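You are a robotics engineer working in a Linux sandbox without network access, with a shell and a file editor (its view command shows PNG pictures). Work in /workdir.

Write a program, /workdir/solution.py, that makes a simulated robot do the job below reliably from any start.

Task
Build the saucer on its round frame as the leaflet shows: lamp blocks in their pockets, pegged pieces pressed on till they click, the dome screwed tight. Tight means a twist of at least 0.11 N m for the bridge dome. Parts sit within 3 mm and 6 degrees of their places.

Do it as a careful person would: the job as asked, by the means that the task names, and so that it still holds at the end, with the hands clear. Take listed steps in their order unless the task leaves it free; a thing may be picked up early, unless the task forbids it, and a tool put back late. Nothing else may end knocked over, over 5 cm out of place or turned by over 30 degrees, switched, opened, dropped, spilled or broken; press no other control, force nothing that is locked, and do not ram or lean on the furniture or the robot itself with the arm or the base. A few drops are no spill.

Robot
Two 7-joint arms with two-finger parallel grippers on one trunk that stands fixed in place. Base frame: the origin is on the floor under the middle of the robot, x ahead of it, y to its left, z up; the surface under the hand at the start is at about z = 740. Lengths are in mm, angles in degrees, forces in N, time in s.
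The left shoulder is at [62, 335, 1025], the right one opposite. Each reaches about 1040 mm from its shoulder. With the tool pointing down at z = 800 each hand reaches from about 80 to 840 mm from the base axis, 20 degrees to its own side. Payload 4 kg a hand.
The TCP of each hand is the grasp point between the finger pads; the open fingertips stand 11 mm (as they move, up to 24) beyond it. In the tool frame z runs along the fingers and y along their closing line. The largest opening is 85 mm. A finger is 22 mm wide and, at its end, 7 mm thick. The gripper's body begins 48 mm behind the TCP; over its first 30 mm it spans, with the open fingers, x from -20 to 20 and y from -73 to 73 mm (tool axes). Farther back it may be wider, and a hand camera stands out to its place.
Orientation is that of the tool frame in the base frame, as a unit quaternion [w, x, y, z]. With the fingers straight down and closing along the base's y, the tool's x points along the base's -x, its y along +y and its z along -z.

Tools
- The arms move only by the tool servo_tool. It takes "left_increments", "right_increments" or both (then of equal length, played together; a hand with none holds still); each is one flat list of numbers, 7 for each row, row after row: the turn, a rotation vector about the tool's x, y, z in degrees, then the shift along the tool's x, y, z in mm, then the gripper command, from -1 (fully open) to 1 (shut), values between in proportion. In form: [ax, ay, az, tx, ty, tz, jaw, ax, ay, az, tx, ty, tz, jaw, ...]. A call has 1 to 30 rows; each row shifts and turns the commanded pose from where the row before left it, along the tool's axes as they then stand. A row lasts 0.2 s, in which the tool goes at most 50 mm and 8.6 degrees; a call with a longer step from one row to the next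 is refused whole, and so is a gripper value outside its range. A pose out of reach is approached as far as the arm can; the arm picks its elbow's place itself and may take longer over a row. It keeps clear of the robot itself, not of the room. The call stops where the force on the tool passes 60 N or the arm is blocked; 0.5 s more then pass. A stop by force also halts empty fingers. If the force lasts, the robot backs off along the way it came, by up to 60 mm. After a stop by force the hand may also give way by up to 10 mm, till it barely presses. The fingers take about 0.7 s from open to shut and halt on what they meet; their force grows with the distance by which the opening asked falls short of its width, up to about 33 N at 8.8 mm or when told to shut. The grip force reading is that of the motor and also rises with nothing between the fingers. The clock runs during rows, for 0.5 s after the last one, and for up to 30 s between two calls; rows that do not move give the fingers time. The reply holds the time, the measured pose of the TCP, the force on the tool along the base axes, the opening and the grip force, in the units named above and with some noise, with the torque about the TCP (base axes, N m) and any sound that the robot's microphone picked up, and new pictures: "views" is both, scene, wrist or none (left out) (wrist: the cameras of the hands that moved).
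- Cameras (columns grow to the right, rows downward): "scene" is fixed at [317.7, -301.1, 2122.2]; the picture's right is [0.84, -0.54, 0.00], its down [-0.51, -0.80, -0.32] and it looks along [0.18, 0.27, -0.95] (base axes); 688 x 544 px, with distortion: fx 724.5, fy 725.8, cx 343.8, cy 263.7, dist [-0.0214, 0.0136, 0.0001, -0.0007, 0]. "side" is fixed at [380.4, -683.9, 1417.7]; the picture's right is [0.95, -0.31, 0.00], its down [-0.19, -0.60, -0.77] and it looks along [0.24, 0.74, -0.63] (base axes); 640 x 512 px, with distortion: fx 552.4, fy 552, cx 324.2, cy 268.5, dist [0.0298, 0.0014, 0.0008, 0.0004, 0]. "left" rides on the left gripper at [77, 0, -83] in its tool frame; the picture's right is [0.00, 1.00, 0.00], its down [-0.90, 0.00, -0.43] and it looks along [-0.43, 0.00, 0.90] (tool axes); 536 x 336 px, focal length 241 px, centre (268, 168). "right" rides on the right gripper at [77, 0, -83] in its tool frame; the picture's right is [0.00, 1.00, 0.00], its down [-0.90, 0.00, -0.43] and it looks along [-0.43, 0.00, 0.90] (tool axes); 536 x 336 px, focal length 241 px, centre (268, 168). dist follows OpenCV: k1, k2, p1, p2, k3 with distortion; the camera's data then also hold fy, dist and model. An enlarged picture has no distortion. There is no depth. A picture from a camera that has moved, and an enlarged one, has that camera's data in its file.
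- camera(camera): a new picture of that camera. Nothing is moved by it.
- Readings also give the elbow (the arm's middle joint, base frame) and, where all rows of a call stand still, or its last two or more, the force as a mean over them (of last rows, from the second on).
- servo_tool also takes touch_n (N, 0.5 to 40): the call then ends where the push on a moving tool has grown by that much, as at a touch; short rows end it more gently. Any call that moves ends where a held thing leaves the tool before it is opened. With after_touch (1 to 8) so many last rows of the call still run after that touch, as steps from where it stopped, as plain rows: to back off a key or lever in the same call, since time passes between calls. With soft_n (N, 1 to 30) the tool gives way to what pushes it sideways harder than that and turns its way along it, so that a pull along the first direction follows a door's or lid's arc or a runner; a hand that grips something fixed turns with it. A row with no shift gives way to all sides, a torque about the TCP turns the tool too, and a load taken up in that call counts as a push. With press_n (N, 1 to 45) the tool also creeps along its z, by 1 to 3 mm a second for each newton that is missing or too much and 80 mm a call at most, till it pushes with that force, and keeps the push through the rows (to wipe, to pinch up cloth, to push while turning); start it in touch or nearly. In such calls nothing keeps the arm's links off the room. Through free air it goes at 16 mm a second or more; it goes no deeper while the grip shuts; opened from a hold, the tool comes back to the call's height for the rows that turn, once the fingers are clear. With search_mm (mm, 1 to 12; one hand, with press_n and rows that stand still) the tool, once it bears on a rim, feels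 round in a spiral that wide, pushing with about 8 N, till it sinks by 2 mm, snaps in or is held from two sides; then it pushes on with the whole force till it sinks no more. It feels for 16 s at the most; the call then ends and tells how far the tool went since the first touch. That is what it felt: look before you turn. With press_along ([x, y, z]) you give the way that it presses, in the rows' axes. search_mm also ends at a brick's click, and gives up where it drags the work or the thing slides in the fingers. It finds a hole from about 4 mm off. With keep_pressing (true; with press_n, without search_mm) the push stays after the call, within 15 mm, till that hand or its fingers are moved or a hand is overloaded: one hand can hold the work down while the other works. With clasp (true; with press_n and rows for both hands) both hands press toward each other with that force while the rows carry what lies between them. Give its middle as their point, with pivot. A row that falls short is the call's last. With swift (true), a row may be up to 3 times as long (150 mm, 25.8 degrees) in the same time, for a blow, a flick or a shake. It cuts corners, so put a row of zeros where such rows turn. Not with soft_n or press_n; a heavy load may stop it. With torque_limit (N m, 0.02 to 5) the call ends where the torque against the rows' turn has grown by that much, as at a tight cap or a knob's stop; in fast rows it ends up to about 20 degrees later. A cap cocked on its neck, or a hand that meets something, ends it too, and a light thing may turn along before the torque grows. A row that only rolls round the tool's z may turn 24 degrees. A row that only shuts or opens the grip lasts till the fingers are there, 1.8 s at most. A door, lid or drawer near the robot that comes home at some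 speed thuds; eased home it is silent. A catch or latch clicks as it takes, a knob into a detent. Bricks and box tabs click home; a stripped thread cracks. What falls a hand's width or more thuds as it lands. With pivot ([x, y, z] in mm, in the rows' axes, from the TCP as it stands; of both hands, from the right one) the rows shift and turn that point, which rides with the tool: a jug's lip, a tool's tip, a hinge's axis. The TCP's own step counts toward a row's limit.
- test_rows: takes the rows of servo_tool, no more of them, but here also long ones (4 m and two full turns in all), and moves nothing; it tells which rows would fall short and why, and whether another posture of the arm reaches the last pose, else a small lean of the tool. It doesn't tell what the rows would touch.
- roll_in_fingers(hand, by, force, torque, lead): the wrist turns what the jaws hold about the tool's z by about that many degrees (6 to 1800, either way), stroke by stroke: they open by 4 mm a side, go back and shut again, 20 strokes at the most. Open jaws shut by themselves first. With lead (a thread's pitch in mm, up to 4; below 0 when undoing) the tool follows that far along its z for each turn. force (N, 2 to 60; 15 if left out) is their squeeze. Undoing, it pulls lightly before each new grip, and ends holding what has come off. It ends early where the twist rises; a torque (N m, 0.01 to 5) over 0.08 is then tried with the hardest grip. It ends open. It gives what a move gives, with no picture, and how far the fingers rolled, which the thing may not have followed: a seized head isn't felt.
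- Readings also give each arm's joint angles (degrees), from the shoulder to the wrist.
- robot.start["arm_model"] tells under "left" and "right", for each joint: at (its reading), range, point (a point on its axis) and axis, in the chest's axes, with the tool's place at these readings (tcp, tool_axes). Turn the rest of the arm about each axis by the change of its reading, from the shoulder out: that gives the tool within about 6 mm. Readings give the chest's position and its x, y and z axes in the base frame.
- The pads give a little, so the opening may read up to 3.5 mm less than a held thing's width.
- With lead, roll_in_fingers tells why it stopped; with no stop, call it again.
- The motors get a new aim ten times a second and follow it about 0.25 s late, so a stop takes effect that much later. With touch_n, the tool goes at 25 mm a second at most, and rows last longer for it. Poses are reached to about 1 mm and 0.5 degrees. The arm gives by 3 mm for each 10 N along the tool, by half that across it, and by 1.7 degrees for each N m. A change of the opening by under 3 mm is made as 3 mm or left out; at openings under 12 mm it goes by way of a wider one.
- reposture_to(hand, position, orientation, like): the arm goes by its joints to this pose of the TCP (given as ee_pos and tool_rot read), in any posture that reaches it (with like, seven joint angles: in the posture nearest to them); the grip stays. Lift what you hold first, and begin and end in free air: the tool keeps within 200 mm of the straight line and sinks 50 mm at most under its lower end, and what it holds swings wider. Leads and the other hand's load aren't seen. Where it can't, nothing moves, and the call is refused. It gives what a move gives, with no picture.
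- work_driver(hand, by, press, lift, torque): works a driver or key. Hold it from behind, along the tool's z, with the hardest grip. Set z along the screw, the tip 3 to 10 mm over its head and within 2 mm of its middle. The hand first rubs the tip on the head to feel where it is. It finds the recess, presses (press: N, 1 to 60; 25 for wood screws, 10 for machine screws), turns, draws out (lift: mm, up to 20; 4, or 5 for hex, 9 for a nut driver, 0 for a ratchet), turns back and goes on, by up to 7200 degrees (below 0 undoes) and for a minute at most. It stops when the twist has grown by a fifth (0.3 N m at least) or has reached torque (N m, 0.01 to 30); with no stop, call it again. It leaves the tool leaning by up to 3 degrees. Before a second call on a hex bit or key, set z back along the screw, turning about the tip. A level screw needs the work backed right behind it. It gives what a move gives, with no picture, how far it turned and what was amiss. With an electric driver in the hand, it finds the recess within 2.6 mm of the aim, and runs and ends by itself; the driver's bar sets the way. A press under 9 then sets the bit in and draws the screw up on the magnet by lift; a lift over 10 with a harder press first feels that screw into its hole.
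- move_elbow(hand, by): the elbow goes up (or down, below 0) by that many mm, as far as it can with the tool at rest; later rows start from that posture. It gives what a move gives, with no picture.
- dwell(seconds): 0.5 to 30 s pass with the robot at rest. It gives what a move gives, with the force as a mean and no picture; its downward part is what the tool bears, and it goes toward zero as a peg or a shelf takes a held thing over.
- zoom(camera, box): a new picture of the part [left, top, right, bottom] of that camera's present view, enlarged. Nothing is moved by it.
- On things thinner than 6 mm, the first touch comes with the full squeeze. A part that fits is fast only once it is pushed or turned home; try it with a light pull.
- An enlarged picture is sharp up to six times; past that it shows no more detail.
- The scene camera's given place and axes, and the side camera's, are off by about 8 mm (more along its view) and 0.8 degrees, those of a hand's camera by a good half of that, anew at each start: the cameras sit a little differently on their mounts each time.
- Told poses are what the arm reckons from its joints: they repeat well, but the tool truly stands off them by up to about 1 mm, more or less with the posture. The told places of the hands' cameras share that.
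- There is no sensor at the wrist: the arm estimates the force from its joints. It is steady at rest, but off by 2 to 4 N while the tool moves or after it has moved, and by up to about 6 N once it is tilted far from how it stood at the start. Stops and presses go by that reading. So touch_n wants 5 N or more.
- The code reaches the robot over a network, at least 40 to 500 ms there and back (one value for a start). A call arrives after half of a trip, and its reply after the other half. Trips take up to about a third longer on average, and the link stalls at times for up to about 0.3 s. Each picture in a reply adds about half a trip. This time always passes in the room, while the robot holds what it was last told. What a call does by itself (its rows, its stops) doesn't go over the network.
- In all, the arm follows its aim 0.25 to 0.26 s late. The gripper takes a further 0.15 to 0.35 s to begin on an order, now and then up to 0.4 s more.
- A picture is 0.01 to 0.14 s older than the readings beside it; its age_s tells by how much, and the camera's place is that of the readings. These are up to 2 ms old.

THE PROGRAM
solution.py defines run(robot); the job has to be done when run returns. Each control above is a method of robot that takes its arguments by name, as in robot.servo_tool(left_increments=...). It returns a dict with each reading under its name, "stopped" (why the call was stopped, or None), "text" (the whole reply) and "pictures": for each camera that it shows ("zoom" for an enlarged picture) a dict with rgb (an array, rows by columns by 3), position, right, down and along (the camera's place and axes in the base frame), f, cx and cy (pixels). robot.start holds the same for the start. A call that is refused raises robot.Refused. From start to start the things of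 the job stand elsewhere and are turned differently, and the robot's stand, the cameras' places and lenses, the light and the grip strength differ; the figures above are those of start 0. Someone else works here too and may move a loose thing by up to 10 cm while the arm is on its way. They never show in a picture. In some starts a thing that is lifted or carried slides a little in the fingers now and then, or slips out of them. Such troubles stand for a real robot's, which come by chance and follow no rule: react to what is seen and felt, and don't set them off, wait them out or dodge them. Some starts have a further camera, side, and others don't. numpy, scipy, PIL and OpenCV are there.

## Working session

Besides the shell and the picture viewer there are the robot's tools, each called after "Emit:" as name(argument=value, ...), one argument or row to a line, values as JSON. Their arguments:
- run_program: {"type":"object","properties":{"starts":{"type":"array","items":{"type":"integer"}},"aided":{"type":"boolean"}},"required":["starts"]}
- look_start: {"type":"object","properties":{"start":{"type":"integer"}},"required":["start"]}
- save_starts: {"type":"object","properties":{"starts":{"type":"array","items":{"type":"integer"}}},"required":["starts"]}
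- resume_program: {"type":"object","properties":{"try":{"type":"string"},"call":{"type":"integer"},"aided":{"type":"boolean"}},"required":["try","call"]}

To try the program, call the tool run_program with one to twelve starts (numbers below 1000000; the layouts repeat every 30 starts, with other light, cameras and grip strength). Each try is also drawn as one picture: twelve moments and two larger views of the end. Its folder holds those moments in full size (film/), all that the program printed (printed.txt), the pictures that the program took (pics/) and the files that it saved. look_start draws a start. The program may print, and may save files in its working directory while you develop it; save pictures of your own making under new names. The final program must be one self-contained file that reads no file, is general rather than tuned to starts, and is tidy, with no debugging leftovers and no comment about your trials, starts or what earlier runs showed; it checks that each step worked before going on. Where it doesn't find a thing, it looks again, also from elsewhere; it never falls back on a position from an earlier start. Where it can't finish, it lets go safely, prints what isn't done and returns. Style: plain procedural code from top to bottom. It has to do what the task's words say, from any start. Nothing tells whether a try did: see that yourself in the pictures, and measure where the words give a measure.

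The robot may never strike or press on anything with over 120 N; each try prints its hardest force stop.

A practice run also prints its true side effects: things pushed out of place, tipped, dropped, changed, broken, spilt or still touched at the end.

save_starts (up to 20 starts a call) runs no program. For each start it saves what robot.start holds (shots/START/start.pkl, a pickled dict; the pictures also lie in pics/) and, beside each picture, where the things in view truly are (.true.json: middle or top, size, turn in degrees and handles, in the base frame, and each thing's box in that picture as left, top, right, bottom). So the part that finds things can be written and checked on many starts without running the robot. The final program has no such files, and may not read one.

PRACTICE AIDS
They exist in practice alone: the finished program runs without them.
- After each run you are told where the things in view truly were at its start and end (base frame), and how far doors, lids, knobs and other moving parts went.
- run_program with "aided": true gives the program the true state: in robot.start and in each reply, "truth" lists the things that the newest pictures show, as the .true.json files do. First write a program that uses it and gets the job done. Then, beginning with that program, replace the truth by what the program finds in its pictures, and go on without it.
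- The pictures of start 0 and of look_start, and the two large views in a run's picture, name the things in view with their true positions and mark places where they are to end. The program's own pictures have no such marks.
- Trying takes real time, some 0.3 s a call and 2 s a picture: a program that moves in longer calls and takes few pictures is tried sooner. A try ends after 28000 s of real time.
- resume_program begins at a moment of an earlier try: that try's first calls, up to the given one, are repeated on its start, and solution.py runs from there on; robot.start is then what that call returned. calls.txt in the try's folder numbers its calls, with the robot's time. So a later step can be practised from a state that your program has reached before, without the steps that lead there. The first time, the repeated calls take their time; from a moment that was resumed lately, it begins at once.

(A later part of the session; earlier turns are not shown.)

```bash
cd /workdir && cat src/50_shapes.py src/55_gripper.py src/60_fit.py
```

```text
# ---------------------------------------------------------------- shapes

CELL = 0.4  # the grid of a solid's height maps


def piece(rings, colour, cut=0):
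    """Outlines stacked from bottom to top.  With cut 1 it is a hollow from above, with -1 from below."""
    return {"rings": np.array(rings, float), "colour": colour, "cut": cut}


def drum(profile, colour, cut=0):
    """A round piece from a list of (radius, height)."""
    angles = np.linspace(0, 360, max(24, int(2.2 * np.max(profile, 0)[0])), endpoint=False)
    return piece([polar(r, angles, z) for r, z in profile], colour, cut)


def block(profile, colour, cut=0):
    """A square piece from a list of (half length, half width, height)."""
    along, across = (np.linspace(-1, 1, max(2, int(half)), endpoint=False) for half in profile[0][:2])
    x = np.r_[along, 1 + 0 * across, -along, -1 + 0 * across]
    y = np.r_[-1 + 0 * along, across, 1 + 0 * along, -across]
    return piece([np.c_[a * x, b * y, z + 0 * x] for a, b, z in profile], colour, cut)


def sector(inner, outer, half, low, high, colour, cut=0):
    """A piece of a ring about the saucer's axis.  Its heights are functions of the radius."""
    side = np.linspace(inner, outer, int((outer - inner) / 2.2), endpoint=False)
    out, back = (np.linspace(-half, half, int(r * half / 65) + 2, endpoint=False) for r in (outer, inner))
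    r = np.r_[side, outer + 0 * out, inner + outer - side, inner + 0 * back]
    angle = np.r_[-half + 0 * side, out, half + 0 * side, -back]
    return piece([polar(r, angle, low(r)), polar(r, angle, high(r))], colour, cut)


def moved(T, *pieces):
    return [{**p, "rings": apply(T, p["rings"])} for p in pieces]


def units(vectors):
    return vectors / np.maximum(np.linalg.norm(vectors, axis=-1, keepdims=True), 1e-9)


def mesh(p):
    """The edges of a piece as rows of (middle, stretch, normal, other normal), and its side faces."""
    rings = p["rings"] * [1, 1, -1] if p["cut"] < 0 else p["rings"]
    rings = rings[::-1] if p["cut"] < 0 else rings
    along = np.roll(rings, -1, 1) - rings
    middles = rings + along / 2
    rise = np.diff(rings, axis=0)
    sides = units(np.cross(along[1:] + along[:-1], np.diff(middles, axis=0))) * (-1 if p["cut"] else 1)
    faces = np.concatenate([0 * sides[:1] - UP, sides, 0 * sides[:1] + UP])
    edges = [np.stack([middles, along, faces[:-1], faces[1:]], -2).reshape(-1, 4, 3)]
    spots = []
    for band, normals in enumerate(sides):
        count = int(np.abs(rise[band, :, 2]).max() / 2.5 + 0.7)
        for share in (np.arange(count) + 0.5) / max(count, 1):
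            points = rings[band] + share * rise[band]
            edges.append(np.stack([points, rise[band] / count, np.roll(normals, 1, 0), normals], 1))
            spots.append(np.stack([points + along[band] / 2, normals], 1))
    edges, spots = np.concatenate(edges), np.concatenate(spots + [np.zeros((0, 2, 3))])
    flip = [1, 1, -1 if p["cut"] < 0 else 1]
    return edges * flip, spots * flip


def contains(solid, points):
    """Which points, in a solid's own frame, lie inside it."""
    cells = np.clip(((points[..., :2] - solid["low"][:2]) / CELL + 0.5).astype(int), 0, np.array(solid["top"].shape) - 1)
    cells = cells[..., 0], cells[..., 1]
    return (points[..., 2] < solid["top"][cells]) & (points[..., 2] > solid["bottom"][cells])


def build(pieces):
    """A solid: its height maps, the edges that may show, and spots of its surface with their colours."""
    corners = np.concatenate([p["rings"].reshape(-1, 3) for p in pieces])
    low, high = corners.min(0) - 1, corners.max(0) + 1
    x, y = np.meshgrid(*(np.arange(low[i], high[i], CELL) for i in (0, 1)), indexing="ij")
    radius = np.hypot(x, y)
    top, bottom, paint = np.full(x.shape, -99.0), np.full(x.shape, 99.0), np.zeros(x.shape, np.uint8)
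    for p in pieces:
        for ring in p["rings"]:
            outline = np.round((ring[:, 1::-1] - low[1::-1]) / CELL * 16).astype(np.int32)
            where = np.nonzero(cv2.fillPoly(np.zeros(x.shape, np.uint8), [outline], 1, shift=4))
            radii = np.hypot(ring[:, 0], ring[:, 1])
            z = np.interp(radius[where], np.sort(radii), ring[np.argsort(radii), 2])
            before = top[where]
            if p["cut"] >= 0:
                top[where] = np.minimum(before, z) if p["cut"] else np.maximum(before, z)
            if p["cut"] <= 0:
                bottom[where] = np.maximum(bottom[where], z) if p["cut"] else np.minimum(bottom[where], z)
            paint[where] = np.where(top[where] != before, COLOURS.index(p["colour"]), paint[where])
    solid = {"low": low, "high": high, "top": top, "bottom": bottom}

    meshes = [mesh(p) for p in pieces]
    edges = np.concatenate([m[0] for m in meshes])
    steep = np.where(np.abs(edges[:, 2:3, 2]) < np.abs(edges[:, 3:4, 2]), edges[:, 2], edges[:, 3])
    flat = (edges[:, 2] + edges[:, 3] - steep)[:, 2:] * UP
    bent = (edges[:, 2] * edges[:, 3]).sum(1) < 0.99999
    solid["edges"] = edges[bent & ~contains(solid, edges[:, 0] + 0.7 * steep - 0.03 * flat)]

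    plain = (cv2.dilate(paint, np.ones((5, 5))) == cv2.erode(paint, np.ones((5, 5)))) & (top > bottom)
    every = int(np.clip(np.sqrt(plain.sum() / 300), 3, 10))
    plain &= (np.indices(x.shape) % every == 0).all(0)
    lids = [np.stack([np.c_[x[plain], y[plain], z[plain]], np.tile(way * UP, (plain.sum(), 1))], 1)
            for z, way in ((top, 1), (bottom, -1))]
    spots = np.concatenate(lids + [m[1] for m in meshes])
    colours = np.concatenate([paint[plain], np.full(plain.sum(), COLOURS.index(pieces[0]["colour"]))]
                             + [np.full(len(m[1]), COLOURS.index(p["colour"])) for m, p in zip(meshes, pieces)])
    bare = ~contains(solid, spots[:, 0] + 0.7 * spots[:, 1])
    solid["spots"], solid["colours"] = spots[bare], colours[bare]
    solid["points"] = np.concatenate([solid["edges"][:, 0], solid["spots"][:, 0]])
    filled = top > bottom
    solid["areas"] = {COLOURS[c]: (paint[filled] == c).sum() for c in np.unique(solid["colours"])}
    solid["centre"] = np.array([x[filled].mean(), y[filled].mean(), (top + bottom)[filled].mean() / 2])
    solid["size"] = np.linalg.norm(solid["points"] - solid["centre"], axis=1).max()
    return solid


# ---------------------------------------------------------------- the kit

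# log(red / green), log(blue / green), their spread, and the range of log brightness against the mat's
TINTS = {"grey": (0.02, -0.01, 0.17, -0.1, 1.5), "black": (0.05, 0, 0.25, -3, 0.25), "white": (0.02, 0, 0.15, 0.7, 3),
         "cream": (0.05, -0.13, 0.17, 0.5, 3), "amber": (0.2, -0.55, 0.4, 0.4, 3), "metal": (0.1, -0.1, 0.3, -1, 3),
         "red": (0.95, -0.1, 0.4, -0.7, 1), "orange": (0.62, -0.85, 0.33, -0.1, 1.2), "yellow": (0.24, -1.3, 0.45, 0, 1.2),
         "green": (-0.65, -0.56, 0.23, -0.5, 0.7), "teal": (-0.68, 0.04, 0.23, -0.2, 1), "blue": (-0.39, 0.59, 0.25, -0.4, 0.8),
         "purple": (0.37, 0.56, 0.3, -0.2, 1), "board": (-0.35, -0.35, 0.22, -0.3, 0.9), "dome": (-0.45, 0.35, 0.3, -0.6, 0.9),
         "mat": (-0.41, -0.19, 0.15, -1.5, 0.6), "wood": (0.28, -0.36, 0.2, -1, 1)}
COLOURS = list(TINTS)
FLOOR, DECK = 3.0, 8.0  # the frame's floor and the top of its ribs
PANELS = {"yellow": 96, "blue": 152, "red": 40, "black": -40, "orange": -96, "green": -152}
HULLS = {"teal": -68, "white": 180, "purple": 68}
KIT = ([colour + " panel" for colour in PANELS if colour != "black"] + ["teal hull", "purple hull", "black panel", "white hull"]
       + ["tower", "board", "dome", "beacon"] + ["wedge"] + ["lamp"] * 6)  # the most distinct things first
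ROUND = ("tower", "dome", "beacon")
POCKET = 94.5  # the radius at which the lamps sit
MAT = 10.0  # the mat's thickness


def level(z):
    return lambda r: z + 0 * r


def vault(inner, outer, high, drop, lift=0.0):
    """The top of a deck piece, which falls away towards its rim."""
    return lambda r: high + lift - drop * np.clip((r - inner) / (outer - inner), 0, 1) ** 1.6


def frame_pieces():
    pieces = [drum([(118, 0), (118, DECK)], "grey"), drum([(111, FLOOR), (111, DECK)], "grey", 1),
              drum([(76, FLOOR), (76, DECK)], "grey"), drum([(67, FLOOR), (67, DECK)], "grey", 1),
              drum([(32, FLOOR), (32, DECK)], "grey"), drum([(2.9, DECK), (2.9, 51.5)], "metal")]
    for angle in (12, 68, 124, 180, -124, -68, -12):
        pieces += moved(yaw(angle) @ shift(72, 0, 0), block([(42, 2.6, FLOOR), (42, 2.6, DECK)], "grey"))
    bosses = [(94, a) for a in (26, 61, 78.5, 117, 131, 173, -166, -137, -113.5, -81, -61, -25)]
    bosses += [(50, a) for a in (46, 104, 151, -144, -104, -32)] + [(52, 0), (83, 0)]
    for r, angle in bosses:
        pieces += moved(shift(polar(r, angle)), drum([(5.2, FLOOR), (5.2, DECK)], "grey"),
                        drum([(1.8, DECK), (1.8, DECK + 5), (1.2, DECK + 6)], "grey"))
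    for y in (-14, 14):
        pieces += moved(shift(4.8, y, 0), drum([(1.8, DECK), (1.8, DECK + 3), (1.2, DECK + 3.5)], "grey"))
    for colour, angle in PANELS.items():
        pieces += moved(shift(polar(81.5, angle)), drum([(5.2, FLOOR), (5.2, FLOOR + 0.1)], colour))
        pieces += moved(pocket_seat(angle), block([(14.4, 6.4, 0), (14.4, 6.4, 4.6)], "grey"),
                        block([(12.5, 5.0, 0), (13.3, 5.3, 4.6)], "grey", 1))
    for colour, angle in HULLS.items():
        pieces += moved(shift(polar(50, angle + 14)), drum([(5.2, FLOOR), (5.2, FLOOR + 0.1)], colour))
    return pieces


def pocket_seat(angle):
    return yaw(angle) @ shift(POCKET, 0, FLOOR) @ yaw(90)


def lamp_pieces():
    pieces = [block([(12, 4.5, 0), (12, 4.5, 12)], "cream")]
    for x in (-7, 0, 7):
        pieces += moved(shift(x, 0, 0), drum([(2.1, 12), (2.1, 12.6)], "amber"))
    return pieces


def panel_pieces(colour):
    top = 72, 117, 14.7, 5.6
    return [sector(72, 117, 27.5, level(0), vault(*top), "grey"),
            sector(76.5, 92.5, 11, vault(*top), vault(*top, 0.4), colour)]


def hull_pieces(colour):
    top = 28, 71, 28, 4
    return [sector(28, 71, 55.5, level(0), vault(*top), "grey"),
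            sector(35.7, 47.8, 36.4, vault(*top), vault(*top, 0.4), colour)]


def wedge_pieces():
    top = 28, 117, 28, 8
    pieces = [sector(28, 117, 11.5, level(0), vault(*top), "grey")]
    pieces += moved(shift(9.5, 0, 0), sector(20.5, 105.5, 11.5, level(0), level(18), "grey", -1))
    for x in (52, 83):
        pieces += moved(shift(x, 0, 0), drum([(5, 0), (5, 18)], "grey"), drum([(2.4, 0), (2.4, 7)], "grey", -1))
    return pieces + moved(shift(92, 0, 0), block([(20, 13, 20), (20, 13, 33)], "grey"),
                          drum([(1.8, 33), (1.8, 39), (1.2, 40)], "grey"))


def board_pieces():
    pieces = [drum([(23, 8), (23, 9.6)], "board"), drum([(8, 0), (8, 19)], "black"),
              drum([(3.45, 0), (3.45, 19)], "black", 1)]
    pieces += moved(shift(-16.5, 0, 0), block([(3.5, 7, 9.6), (3.5, 7, 14.9)], "white"))
    for angle in range(-120, 121, 40):
        pieces += moved(yaw(angle) @ shift(18, 0, 0), block([(1.5, 2, 9.6), (1.5, 2, 11)], "cream"))
    return pieces


def tower_pieces():
    return [drum([(27, 0), (27, 34.7), (25.2, 36.7)], "grey"), drum([(3.4, 0), (3.4, 36.7)], "black", 1)]


def dome_pieces():
    cap = [(15 * np.cos(a), 10.5 + 9 * np.sin(a)) for a in np.radians(np.arange(0, 90, 10))]
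    return [drum([(16.5, 0), (16.5, 10.5)], "metal"), drum(cap, "dome")]


def beacon_pieces():
    return [drum([(6.8, 0), (6.8, 12.2), (6, 13)], "red")]


def make_solids():
    pieces = {"frame": frame_pieces(), "lamp": lamp_pieces(), "board": board_pieces(), "wedge": wedge_pieces(),
              "tower": tower_pieces(), "dome": dome_pieces(), "beacon": beacon_pieces()}
    pieces.update({colour + " panel": panel_pieces(colour) for colour in PANELS})
    pieces.update({colour + " hull": hull_pieces(colour) for colour in HULLS})
    S["pieces"] = pieces
    S["solids"] = {name: build(pieces[name]) for name in pieces}


# ---------------------------------------------------------------- the gripper's shape

def fingertip(opening):
    """How far the fingertips stand beyond the TCP."""
    return np.sqrt(57.5 ** 2 - (opening / 2 - 5.7) ** 2) - 33


def gripper_boxes(opening):
    """The hand as boxes (lowest corner, highest corner) in the tool frame, from the fingertips upwards."""
    tip, pad = fingertip(opening), opening / 2
    finger = [[[-11, pad, tip - 20], [11, pad + 7.5, tip]],
              [[-13.5, pad, tip - 40], [13.5, pad + 15, tip - 20]],
              [[-19, pad, -78], [19, pad + 33, tip - 40]]]
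    boxes = [[[a[0], min(s * a[1], s * b[1]), a[2]], [b[0], max(s * a[1], s * b[1]), b[2]]]
             for a, b in finger for s in (1, -1)]
    body = [[[-20, -pad - 1, -78], [20, pad + 1, -48]], [[-20, -68, -105], [20, 68, -60]],
            [[-58, -42, -125], [42, 42, -72]], [[-46, -46, -330], [46, 46, -125]]]
    cameras = [[[35, -16, -125], [104, 16, -74]], [[30, -48, -190], [82, 48, -125]]]
    return np.array(boxes + body + cameras, float)


# ---------------------------------------------------------------- fitting a solid's edges to pictures

def span_in_box(starts, rays, low, high):
    """The shares of their lengths at which rays enter and leave a box."""
    rays = np.where(np.abs(rays) < 1e-9, 1e-9, rays)
    a, b = (low - starts) / rays, (high - starts) / rays
    return np.maximum(np.minimum(a, b).max(-1), 0), np.minimum(np.maximum(a, b).min(-1), 1)


def behind(solid, pose, points, eye):
    """Which points a solid hides from the eye."""
    starts = apply(inv(pose), points)
    rays = apply(inv(pose), eye) - starts
    enter, leave = span_in_box(starts, rays, solid["low"], solid["high"])
    hidden = leave > enter
    shares = enter[hidden, None] + (leave - enter)[hidden, None] * np.linspace(0, 1, 28) ** 1.5
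    hidden[hidden] = contains(solid, starts[hidden, None] + shares[..., None] * rays[hidden, None]).any(1)
    return hidden


def in_sight(solid, pose, view, points, normals, others=()):
    """Which surface points lie in the picture, hidden neither by solids nor by the fingers."""
    eye = camera_pose(view)[:3, 3]
    pixels = project(view, points)
    seen = ((pixels > 4) & (pixels < np.array(view["rgb"].shape[1::-1]) - 5)).all(1)
    starts = apply(inv(view["tool"]), points[seen])[:, None]
    boxes = gripper_boxes(view["gap"])[:8] + [[-1.2, -0.5, 0], [1.2, 0.5, 1.2]]
    enter, leave = span_in_box(starts, apply(inv(view["tool"]), eye) - starts, boxes[:, 0], boxes[:, 1])
    seen[seen] = (leave < enter).all(1)
    lifted = points + 0.7 * normals + 0.5 * units(eye - points)
    for other in [(solid, pose), *others]:
        seen[seen] = ~behind(*other, lifted[seen], eye)
    return seen


def facing_edges(solid, pose, towards):
    """The creases and outlines that face an eye: points, directions, outward normals and how clear they are."""
    edges = solid["edges"] @ pose[:3, :3].T
    points, directions, normals = edges[:, 0] + pose[:3, 3], edges[:, 1], edges[:, 2:]
    front = (normals * (towards - points)[:, None]).sum(2) > 0
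    crease = (normals[:, 0] * normals[:, 1]).sum(1) < 0.85
    shown = (front[:, 0] != front[:, 1]) | (front[:, 0] & crease)
    normals = normals[shown] * front[shown, :, None]
    lit = normals[:, :, 2].max(1)
    clear = np.interp(lit, [0.2, 0.8], [0.3, 1.0])
    return points[shown], directions[shown], units(normals.sum(1)), clear


def evenly(keep, stretches, most):
    """The numbers of some of the kept edges, evenly spread over their length."""
    lengths = np.linalg.norm(stretches, axis=1) * keep
    return np.nonzero(np.diff(np.floor(np.cumsum(lengths) / max(lengths.sum() / most, 1.0)), prepend=0))[0]


def visible_edges(solid, pose, view, others=(), most=700):
    points, directions, normals, clear = facing_edges(solid, pose, camera_pose(view)[:3, 3])
    keep = evenly(in_sight(solid, pose, view, points, normals, others), directions, most)
    return apply(inv(pose), points[keep]), units(directions[keep]) @ pose[:3, :3], clear[keep]


def smoothed(view, level):
    """The picture, made smaller by so many halvings."""
    if level not in view.setdefault("levels", {}):
        view["levels"][level] = cv2.pyrDown(smoothed(view, level - 1)) if level else cv2.GaussianBlur(
            view["rgb"].astype(np.float32), (0, 0), 0.7)
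    return view["levels"][level]


def find_edges(view, pixels, normals, reach):
    """Looks along each normal for the nearest clear edge.  Gives its offset in pixels and its strength."""
    level = int(np.clip(np.log2(reach / 4.5), 0, 3))
    scale = 2 ** level
    offsets = np.arange(-np.ceil(2 * reach / scale) - 2, np.ceil(2 * reach / scale) + 3) / 2
    line = pixels[:, None] / scale + offsets[:, None] * normals[:, None]
    beside = 1.3 * normals[:, None, ::-1] * [1, -1]
    colours = sum(cv2.remap(smoothed(view, level), (line + side * beside).astype(np.float32), None,
                            cv2.INTER_CUBIC, borderMode=cv2.BORDER_REPLICATE) for side in (-1, 0, 1)) / 3
    slope = np.linalg.norm(colours[:, 2:] - colours[:, :-2], axis=2)
    before, here, after, offsets = slope[:, :-2], slope[:, 1:-1], slope[:, 2:], offsets[2:-2] * scale
    strength = np.where((here >= before) & (here > after), here / (here + 15), 0)
    best = np.arange(len(pixels)), np.argmax(strength * np.exp(-0.5 * (offsets / reach) ** 2), 1)
    fine = 0.25 * scale * (before[best] - after[best]) / np.minimum(before[best] - 2 * here[best] + after[best], -1e-6)
    return offsets[best[1]] + np.clip(fine, -scale / 4, scale / 4), strength[best]


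def edge_rows(solid, pose, view, edges, reach):
    """For each edge point: how a motion of the solid shifts it, its miss (both in mm) and its strength."""
    camera = camera_pose(view)
    points = apply(pose, edges[0])
    pixels = project(view, points)
    normals = units((project(view, points + 0.1 * edges[1] @ pose[:3, :3].T) - pixels)[:, ::-1] * [1, -1])
    local = apply(inv(camera), points)
    size = np.maximum(local[:, 2], 20) / view["f"]
    pull = np.c_[normals, -(normals * local[:, :2]).sum(1) / np.maximum(local[:, 2], 20)] @ camera[:3, :3].T
    offsets, strength = find_edges(view, pixels, normals, np.clip(reach / size.mean(), 1.6, 50))
    levers = np.radians(np.cross(points - apply(pose, solid["centre"]), pull))
    return np.c_[pull, levers], offsets * size, strength, size.mean()


def nudged(solid, pose, step):
    return shift(step[:3]) @ about(apply(pose, solid["centre"]), step[3:]) @ pose


def fit(solid, pose, views, reaches=(5, 3, 2, 1, 0.5), doubt=(10, 10, 10, 15, 15, 15), others=()):
    """Moves a solid till its edges lie on those of the pictures.

    The search for edges narrows through the reaches.  The doubt tells how far the given pose may be off.
    Gives the pose, the share of the edges that were met, and the information matrix.
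    """
    prior, start = np.diag(1 / np.array(doubt, float) ** 2), pose
    met, information = 0.0, prior
    for reach in reaches:
        seen = [(view, visible_edges(solid, pose, view, others)) for view in views]
        seen = [(view, edges) for view, edges in seen if len(edges[0]) > 8]
        if not seen:
            return pose, 0.0, prior
        clear = np.concatenate([edges[2] for _, edges in seen])
        for _ in range(2):
            rows = [edge_rows(solid, pose, view, edges, reach) for view, edges in seen]
            J, miss, strength = (np.concatenate([row[i] for row in rows]) for i in range(3))
            pixel = np.concatenate([np.full(len(row[1]), row[3]) for row in rows])
            spread = np.maximum(reach / 3, 0.5 * pixel + 0.05)
            gone = np.r_[apply(pose, solid["centre"]) - apply(start, solid["centre"]), rotvec(pose @ inv(start))]
            step = np.zeros(6)
            for softness in (2, 1.5, 1, 1):
                close = 1 / (1 + ((miss - J @ step) / (softness * spread)) ** 2)
                weights = 0.15 * clear * strength ** 2 * (close / spread) ** 2
                information = J.T @ (weights[:, None] * J) + prior
                step = np.linalg.solve(information, J.T @ (weights * miss) - prior @ gone)
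            pose = nudged(solid, pose, step)
        hits = np.minimum(1.6 * strength, 1) * np.exp(-((miss - J @ step) / (pixel + 0.25)) ** 2)
        met = hits @ clear / clear.sum()
    return pose, met, information
```

```bash
cd /workdir && cat src/65_search.py src/70_survey.py
```

```text
# ---------------------------------------------------------------- finding a solid in pictures

def tints(rgb):
    rgb = np.log(rgb.astype(np.float32) + 4)
    return np.stack([rgb[..., 0] - rgb[..., 1], rgb[..., 2] - rgb[..., 1], np.log(np.exp(rgb).mean(-1))], -1)


def colour_cast(views):
    """How far a camera's tints are off, judged by the mat."""
    pixels = np.concatenate([tints(view["rgb"][::4, ::4]).reshape(-1, 3) for view in views])[:, :2]
    return np.median(pixels[pixels[:, 0] < -0.22], 0) - TINTS["mat"][:2]


def true_tints(view, rgb):
    """Tints without the camera's cast, and brightness against that of the mat."""
    if "cast" not in view:
        pixels = tints(view["rgb"][::4, ::4]).reshape(-1, 3) - [*S["cast"][view["hand"]], 0]
        shades = np.where(pixels[:, 0] < -0.22, 0, np.where(pixels[:, 1] < -0.25, 0.33, 0.5))
        mat = pixels[:, 0] < -0.22
        lit = mat if mat.mean() > 0.1 else pixels[:, 2] > np.median(pixels[:, 2]) - 0.5
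        view["cast"] = np.array([*S["cast"][view["hand"]], np.median((pixels[:, 2] - shades)[lit])], np.float32)
    return tints(rgb) - view["cast"]


def likeness(values, colour):
    """How well tints agree with a colour, from 0 to 1."""
    a, b, spread, dark, bright = TINTS[colour]
    off = np.maximum(dark - values[..., 2], 0) + np.maximum(values[..., 2] - bright, 0)
    return np.exp(-(((values[..., 0] - a) ** 2 + (values[..., 1] - b) ** 2) / spread ** 2) ** 1.5 - (off / 0.2) ** 2)


def ground(view, pixels, z):
    """Where the rays of pixels meet a level plane."""
    camera = camera_pose(view)
    pixels = np.asarray(pixels, float)
    rays = np.concatenate([(pixels - view["centre"]) / view["f"], 1 + 0 * pixels[..., :1]], -1) @ camera[:3, :3].T
    return camera[:3, 3] + rays * (camera[2, 3] - z) / np.maximum(-rays[..., 2:], 0.5)


def level_view(view, grid, cell):
    """The true tints that a picture shows on a grid of points, its colours there, and where it shows them."""
    pixels = project(view, grid).astype(np.float32)
    size = np.linalg.norm(camera_pose(view)[2, 3] - grid[0, 0, 2]) / view["f"]
    level = int(np.clip(np.log2(cell / size), 0, 3))
    rgb = cv2.remap(smoothed(view, level), pixels / 2 ** level, None, cv2.INTER_LINEAR, borderMode=cv2.BORDER_REPLICATE)
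    return true_tints(view, rgb), rgb, ((pixels > 1) & (pixels < np.array(view["rgb"].shape[1::-1]) - 2)).all(-1)


def level_grid(low, high, cell, z):
    x, y = np.meshgrid(np.arange(low[0], high[0], cell), np.arange(low[1], high[1], cell), indexing="ij")
    return np.stack([x, y, z + 0 * x], -1)


def plan(view, cell):
    """A picture redrawn as from straight above, with a blurred map of the directions of its edges."""
    if cell not in view.setdefault("plans", {}):
        corners = ground(view, [[0, 0], [WIDTH, 0], [0, HEIGHT], [WIDTH, HEIGHT]], S["table"] + 20)
        grid = level_grid(corners.min(0), corners.max(0), cell, S["table"] + 20)
        values, rgb, shown = level_view(view, grid, cell)
        gx, gy = (cv2.Sobel(rgb, -1, *order) / 8 for order in ((0, 1), (1, 0)))
        xx, yy, xy = (gx * gx).sum(2), (gy * gy).sum(2), (gx * gy).sum(2)
        field = np.stack([yy - xx, -2 * xy], -1) * (shown / (xx + yy + 15 ** 2))[..., None]
        view["plans"][cell] = {"grid": grid, "tints": values, "shown": shown, "colours": {},
                               "field": 1.5 * cv2.GaussianBlur(field.astype(np.float32), (0, 0), 1.0)}
    return view["plans"][cell]


def colour_map(flat, colour):
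    if colour not in flat["colours"]:
        flat["colours"][colour] = (likeness(flat["tints"], colour) * flat["shown"]).astype(np.float32)
    return flat["colours"][colour]


def upper_spots(solid, pose, sees):
    """The spots of a solid that face up and are seen, by their colours."""
    points, normals = apply(pose, solid["spots"][:, 0]), solid["spots"][:, 1] @ pose[:3, :3].T
    keep = normals[:, 2] > 0.6
    keep[keep] = sees(points[keep], normals[keep])
    groups = {COLOURS[c]: points[keep & (solid["colours"] == c)] for c in np.unique(solid["colours"][keep])}
    return {colour: group[::len(group) // 40 + 1] for colour, group in groups.items() if len(group) > 2}


def template(solid, lie):
    """What a solid that lies a certain way shows from straight above."""
    pose = lie @ shift(-solid["centre"])

    def sees(points, normals):
        return ~behind(solid, pose, points + 0.7 * normals + 0.5 * UP, 1e4 * UP)

    points, stretches, normals, clear = facing_edges(solid, pose, 1e4 * UP)
    keep = evenly((clear > 0.6) & sees(points, normals), stretches, 30 + 2 * solid["size"])
    return {"pose": pose, "edges": points[keep], "angles": np.degrees(np.arctan2(*stretches[keep, 1::-1].T)),
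            "spots": upper_spots(solid, pose, sees), "top": points[keep, 2].mean(),
            "foot": apply(pose, solid["points"])[:, 2].min()}


def lies(name):
    """The ways that a thing may lie, as turns from upright."""
    if name == "lamp":
        return [turn([roll, 0, 0]) for roll in (0, 45, 90, 135, 180)]
    if name == "wedge":
        sides = [turn([side * roll, 0, 0]) @ yaw(-side * 11.5) for side in (1, -1) for roll in (45, 90, 125, 155)]
        return [np.eye(4), turn([180, 0, 0])] + sides
    return [np.eye(4)]


def guesses(name, view, allowed):
    """Rough poses of a thing in one picture, each with a score.  allowed tells where its middle may be."""
    solid = S["solids"][name]
    cell = 1.0 if solid["size"] < 25 else 2.0 if solid["size"] < 100 else 2.5
    flat, eye, found = plan(view, cell), camera_pose(view)[:3, 3], []
    if "templates" not in solid:
        solid["templates"] = [template(solid, lie) for lie in lies(name)]
    for shape in solid["templates"]:
        scale = (eye[2] - S["table"] - 20) / (eye[2] - S["table"] - 8 - shape["top"] + shape["foot"]) / cell
        likely = flat["shown"].copy()
        for colour, spots in shape["spots"].items():
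            width = 2 * int(scale * np.hypot(*spots[:, :2].T).max()) + 3
            wanted = 0.25 * scale ** 2 * CELL ** 2 * min(solid["areas"][colour], 0.5 * (width / scale / CELL) ** 2)
            if name != "frame" or colour == "grey":
                likely &= cv2.boxFilter(colour_map(flat, colour), -1, (width, width), normalize=False) > wanted
        cells = np.argwhere(likely)[allowed(flat["grid"][likely])]
        stride = int(np.sqrt(len(cells) / 1500)) + 1
        cells = cells[(cells % stride == 0).all(1)]
        if not len(cells):
            continue
        rim = int(scale * solid["size"]) + 2
        rows = flat["shown"].shape[1] + 2 * rim
        starts = (cells + rim) @ [rows, 1]
        field = np.pad(flat["field"][..., 0] + 1j * flat["field"][..., 1], rim).ravel()
        maps = {colour: np.pad(colour_map(flat, colour), rim).ravel() for colour in shape["spots"]}
        angles = [0] if name in ROUND else np.arange(0, 360, min(12, 200 * cell / solid["size"]))
        scores = np.zeros((len(angles), len(cells)))
        for i, angle in enumerate(angles):
            def places(points):
                return starts[:, None] + np.round(scale * apply(yaw(angle), points)[:, :2]).astype(int) @ [rows, 1]

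            wave = np.exp(-2j * np.radians(shape["angles"] + angle)).astype(np.complex64)
            scores[i] = (field[places(shape["edges"])] @ wave).real / len(wave)
            scores[i] += np.mean([maps[colour][places(spots)].mean(1) for colour, spots in shape["spots"].items()], 0)
        for _ in range(8 if name == "lamp" else 2):
            i, k = np.unravel_index(np.argmax(scores), scores.shape)
            pose = stood(solid, yaw(angles[i]) @ shape["pose"], shape["top"], eye, flat["grid"][tuple(cells[k])])
            found.append((scores[i, k], pose))
            near = np.hypot(*(cells - cells[k]).T) * cell < 0.6 * solid["size"]
            scores[np.ix_(np.abs(wrap(angles - np.array(angles[i]))) < (999 if name == "lamp" else 40), near)] = 0
    return found


def support(points):
    """The height of the mat or the table under points."""
    return S["table"] + MAT * on_mat(points)


def stood(solid, pose, top, eye, through):
    """Stands a centred solid on the table so that its top, seen from the eye, shows at a given point."""
    position = through
    for _ in range(2):
        points = apply(shift(*position[:2], 0) @ pose, solid["points"][::5])
        low = points[:, 2] < points[:, 2].min() + 3
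        z = support(points[low]).mean() - points[:, 2].min()
        position = eye + (through - eye) * (z + top - eye[2]) / (through[2] - eye[2]) - top * UP
    return shift(position) @ pose


def colours_met(solid, pose, views, others=()):
    """How well the pictures show a solid's colours where they belong, from 0 to 1."""
    shares = {}
    for view in views:
        spots = upper_spots(solid, pose, lambda points, normals: in_sight(solid, pose, view, points, normals, others))
        for colour, points in spots.items():
            u, v = np.round(project(view, points)).astype(int).T
            shares.setdefault(colour, []).extend(likeness(true_tints(view, smoothed(view, 0)[v, u]), colour))
    return np.mean([np.mean(share) for share in shares.values()]) if shares else 0.0


def showing(views, solid, pose, most=3):
    """The pictures that show a solid's middle, those from steepest above first."""
    middle = apply(pose, solid["centre"])
    views = [view for view in views if (np.abs(project(view, middle) - [WIDTH / 2, HEIGHT / 2]) < [WIDTH / 2, HEIGHT / 2]).all()]
    return sorted(views, key=lambda view: unit(middle - camera_pose(view)[:3, 3])[2])[:most]


def lights_showing(pose, view):
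    """How squarely a lamp block's top faces a camera, and how much yellower it is where the lights belong."""
    spots = np.array([[x, y, 12.2] for y in (0, -3.2, 3.2) for x in (-7, 0, 7)])
    points = apply(pose, spots)
    if not in_sight(S["solids"]["lamp"], pose, view, points, np.tile(pose[:3, 2], (9, 1))).all():
        return 0.0, 0.0
    blue = tints(cv2.remap(smoothed(view, 0), project(view, points[None]).astype(np.float32), None, cv2.INTER_LINEAR))[0, :, 1]
    return unit(camera_pose(view)[:3, 3] - points[1]) @ pose[:3, 2], np.median(blue[3:]) - blue[:3].mean()


def right_way_up(pose, views):
    """A lamp block's outline fits two ways.  The face that shows best tells which is the right one."""
    poses = pose, pose @ about([0, 0, 6], [180, 0, 0])
    _, yellower, face = max((*lights_showing(poses[face], view), face) for face in (0, 1) for view in views)
    return poses[face if yellower > 0.07 else 1 - face]


def refined(name, pose, views, reaches=(6, 4, 3, 2, 1)):
    """A rough pose fitted to the pictures, and how well it then agrees with them."""
    solid = S["solids"][name]
    views = showing(views, solid, pose)
    scale = min(1, solid["size"] / 30)
    pose, met, _ = fit(solid, pose, views, [scale * reach for reach in reaches], doubt=(5, 5, 3, 12, 12, 12))
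    if name == "lamp" and views:
        pose, met, _ = fit(solid, right_way_up(pose, views), views, [0.5])
    return (2 * met + colours_met(solid, pose, views)) / 3, pose


def search(name, views, allowed, tries=6):
    """The poses at which the pictures may show a thing, the best first, each with its agreement."""
    rough = sorted((guess for view in views for guess in guesses(name, view, allowed)), key=lambda guess: -guess[0])
    return sorted((refined(name, pose, views) for score, pose in rough[:tries] if score > 0.5), key=lambda f: -f[0])


# ---------------------------------------------------------------- the table

def mosaic(views, z):
    """The tints of the whole table on a level grid, each from the picture that looks steepest on it."""
    grid = level_grid((200, -680), (1000, 680), 2.0, z)
    values, nearest = np.full(grid.shape, 9, np.float32), np.full(grid.shape[:2], np.inf)
    for view in views:
        seen, _, shown = level_view(view, grid, 2.0)
        off = np.where(shown, np.linalg.norm(grid - camera_pose(view)[:3, 3], axis=2), np.inf)
        values[off < nearest] = seen[off < nearest]
        nearest = np.minimum(off, nearest)
    return grid, values


def large_patches(mask, cells):
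    labels = ndimage.label(mask)[0]
    return mask & (np.bincount(labels.ravel()) > cells)[labels]


def find_mat(views):
    grid, values = mosaic(views, S["table"] + MAT)
    green = large_patches(ndimage.binary_opening(likeness(values, "mat") > 0.4, iterations=2), 1500)
    if not green.any():
        raise Failed("the mat was not found")
    centre, size, angle = cv2.minAreaRect(grid[green][:, :2].astype(np.float32))
    if abs(wrap(angle, 180)) > 45:
        size, angle = size[::-1], angle + 90
    S["mat"] = {"pose": shift(*centre, S["table"] + MAT) @ yaw(wrap(angle, 180)), "half": np.array(size) / 2 + 1}


def on_mat(points, margin=0.0):
    return (np.abs(apply(inv(S["mat"]["pose"]), points)[..., :2]) < S["mat"]["half"] + margin).all(-1)


def find_leaflet(views):
    """Finds the foot of the leaflet behind the mat.  Keeps points on its face, which leans back."""
    grid, values = mosaic(views, S["table"])
    beyond = apply(inv(S["mat"]["pose"]), grid)[..., 0] > S["mat"]["half"][0] + 20
    paper = ndimage.binary_closing(beyond & (likeness(values, "cream") > 0.3), iterations=2)
    paper = large_patches(ndimage.binary_opening(paper), 900)
    columns = np.nonzero(paper.any(0))[0]
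    S["leaflet"] = np.zeros((0, 3))
    if len(columns) < 40:
        return
    foot = grid[paper.argmax(0)[columns], columns]
    lines = [(foot[i], unit(foot[i + len(foot) // 4] - foot[i])) for i in range(0, 3 * len(foot) // 4, 4)]
    near = max((np.abs(np.cross(foot - at, along)[:, 2]) < 4 for at, along in lines), key=np.sum)
    middle = foot[near].mean(0)
    along = np.linalg.svd(foot[near] - middle)[2][0]
    along *= np.sign(along[1])
    back = turn(25 * along)[:3, :3] @ UP
    half = max(np.abs((foot[near] - middle) @ along).max(), 420 - np.ptp(foot[near] @ along) / 2)
    a, b = np.meshgrid(np.arange(-half, half, 8), np.arange(0, 300, 8))
    S["leaflet"] = middle + a.reshape(-1, 1) * along + b.reshape(-1, 1) * back


def park(hand):
    side = 1 if hand == "left" else -1
    travel(hand, placed(yaw(180) @ DOWN, [340, side * 400, S["table"] + 250]), S["table"] + 150)
    raise_elbow(hand)


def overview(hand):
    """Pictures of a hand's half of the table from high above."""
    side, views = 1 if hand == "left" else -1, []
    for x, lean in ((680, 25.5), (440, 25.5), (400, 0)):
        camera = placed(yaw(180) @ turn([0, lean, 0]) @ DOWN @ MOUNT, [x, side * 230, S["table"] + 400])
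        travel(hand, camera @ inv(MOUNT), rest=3)
        views += [picture(hand, box) for box in ([0, 10, 290, 192], [246, 10, 536, 192])]
    park(hand)
    return views


def calibrate(hand):
    """Finds how a hand's camera sits on its mount, from pictures of the frame taken from several sides."""
    solid, rows, misses = S["solids"]["frame"], [], []
    shoulder = S["arms"][hand]["shoulder"]
    aim = S["frame"][:3, 3] + 35 * unit((shoulder - S["frame"][:3, 3]) * [1, 1, 0])
    for facing, lean, roll, far in ((180, 25.5, 0, 250), (180, -5, 0, 215), (100, 0, 0, 215), (100, 30, 0, 235),
                                    (180, 10, 22, 225), (180, 10, -22, 225), (260, 30, 0, 235), (260, 0, 0, 215)):
        travel(hand, leaned_into_reach(hand, about(aim, [roll, 0, 0]) @ looking(aim, far, facing, lean), aim), rest=3)
        view = picture_of(hand, [aim], 85)
        pose, met, information = fit(solid, S["frame"], [view], (7, 5, 3, 2, 1, 0.5), (10, 10, 10, 1, 1, 2))
        S["debug"].append(("calib", view, pose, met))
        if met < 0.45:
            continue
        camera = camera_pose(view)
        lever = np.radians(np.cross(camera[:3, :3].T, apply(pose, solid["centre"]) - camera[:3, 3]).T)
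        J = np.block([[camera[:3, :3], lever, -np.eye(3), np.zeros((3, 3))],
                      [np.zeros((3, 3)), camera[:3, :3], np.zeros((3, 3)), -np.eye(3)]])
        noise = np.linalg.inv(information) + np.diag([0.2, 0.2, 0.2, 0.05, 0.05, 0.05]) ** 2
        weigh = np.linalg.cholesky(np.linalg.inv(noise)).T
        rows.append(weigh @ J)
        misses.append(weigh @ np.r_[apply(S["frame"], solid["centre"]) - apply(pose, solid["centre"]),
                                    rotvec(S["frame"] @ inv(pose))])
    if len(rows) < 4:
        raise Failed("the frame could not be measured")
    prior = np.diag(1 / np.array([5, 5, 5, 0.5, 0.5, 0.5, 20, 20, 3, 0.1, 0.1, 5]))
    step = np.linalg.lstsq(np.concatenate(rows + [prior]), np.concatenate(misses + [np.zeros(12)]), rcond=None)[0]
    print(hand, len(rows), np.round(step, 2), np.round(np.concatenate(rows) @ step - np.concatenate(misses), 1).std())
    S["mount"][hand] = S["mount"][hand] @ shift(step[:3]) @ turn(step[3:6])
    S["frame"] = nudged(solid, S["frame"], step[6:])
    park(hand)


def vacant(ignored=()):
    """A test for points of the work area where no known thing lies."""
    known = [apply(thing["pose"], S["solids"][thing["name"]]["points"][::3]) for thing in S["loose"]
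             if not any(thing is other for other in ignored)]
    tree = cKDTree(np.concatenate(known + [S["leaflet"], np.zeros((1, 3))])[:, :2])
    return lambda points: on_mat(points, 130) & (tree.query(points[:, :2], distance_upper_bound=6)[0] > 5)


def find_parts(views, names):
    """Adds the things of these names that the pictures show beside the frame to the list of loose things."""
    for name in dict.fromkeys(names):
        wanted = names.count(name)
        for _ in range(wanted):
            free = vacant()
            found = search(name, views, lambda p: free(p) & (np.hypot(*(p - S["frame"][:3, 3])[:, :2].T) > 120))
            S["debug"].append(("found", name, found))
            if not found or found[0][0] < 0.55:
                break
            S["loose"].append({"name": name, "pose": found[0][1]})


def survey():
    views = overview("left") + overview("right")
    S["debug"].append(("survey", [dict(v) for v in views]))
    S["cast"] = {hand: colour_cast([view for view in views if view["hand"] == hand]) for hand in HANDS}
    find_mat(views)
    found = search("frame", views, lambda points: on_mat(points, -60), tries=3)
    if not found or found[0][0] < 0.35:
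        raise Failed("the frame was not found")
    x, y, _ = found[0][1][:3, 3]
    S["frame"] = shift(x, y, S["table"] + MAT) @ yaw(heading(found[0][1][:3, 0]))
    for hand in HANDS:
        calibrate(hand)
    S["table"] = S["frame"][2, 3] - MAT
    for view in views:
        view.pop("plans", None)
    find_mat(views)
    find_leaflet(views)
    find_parts(views, KIT)
```

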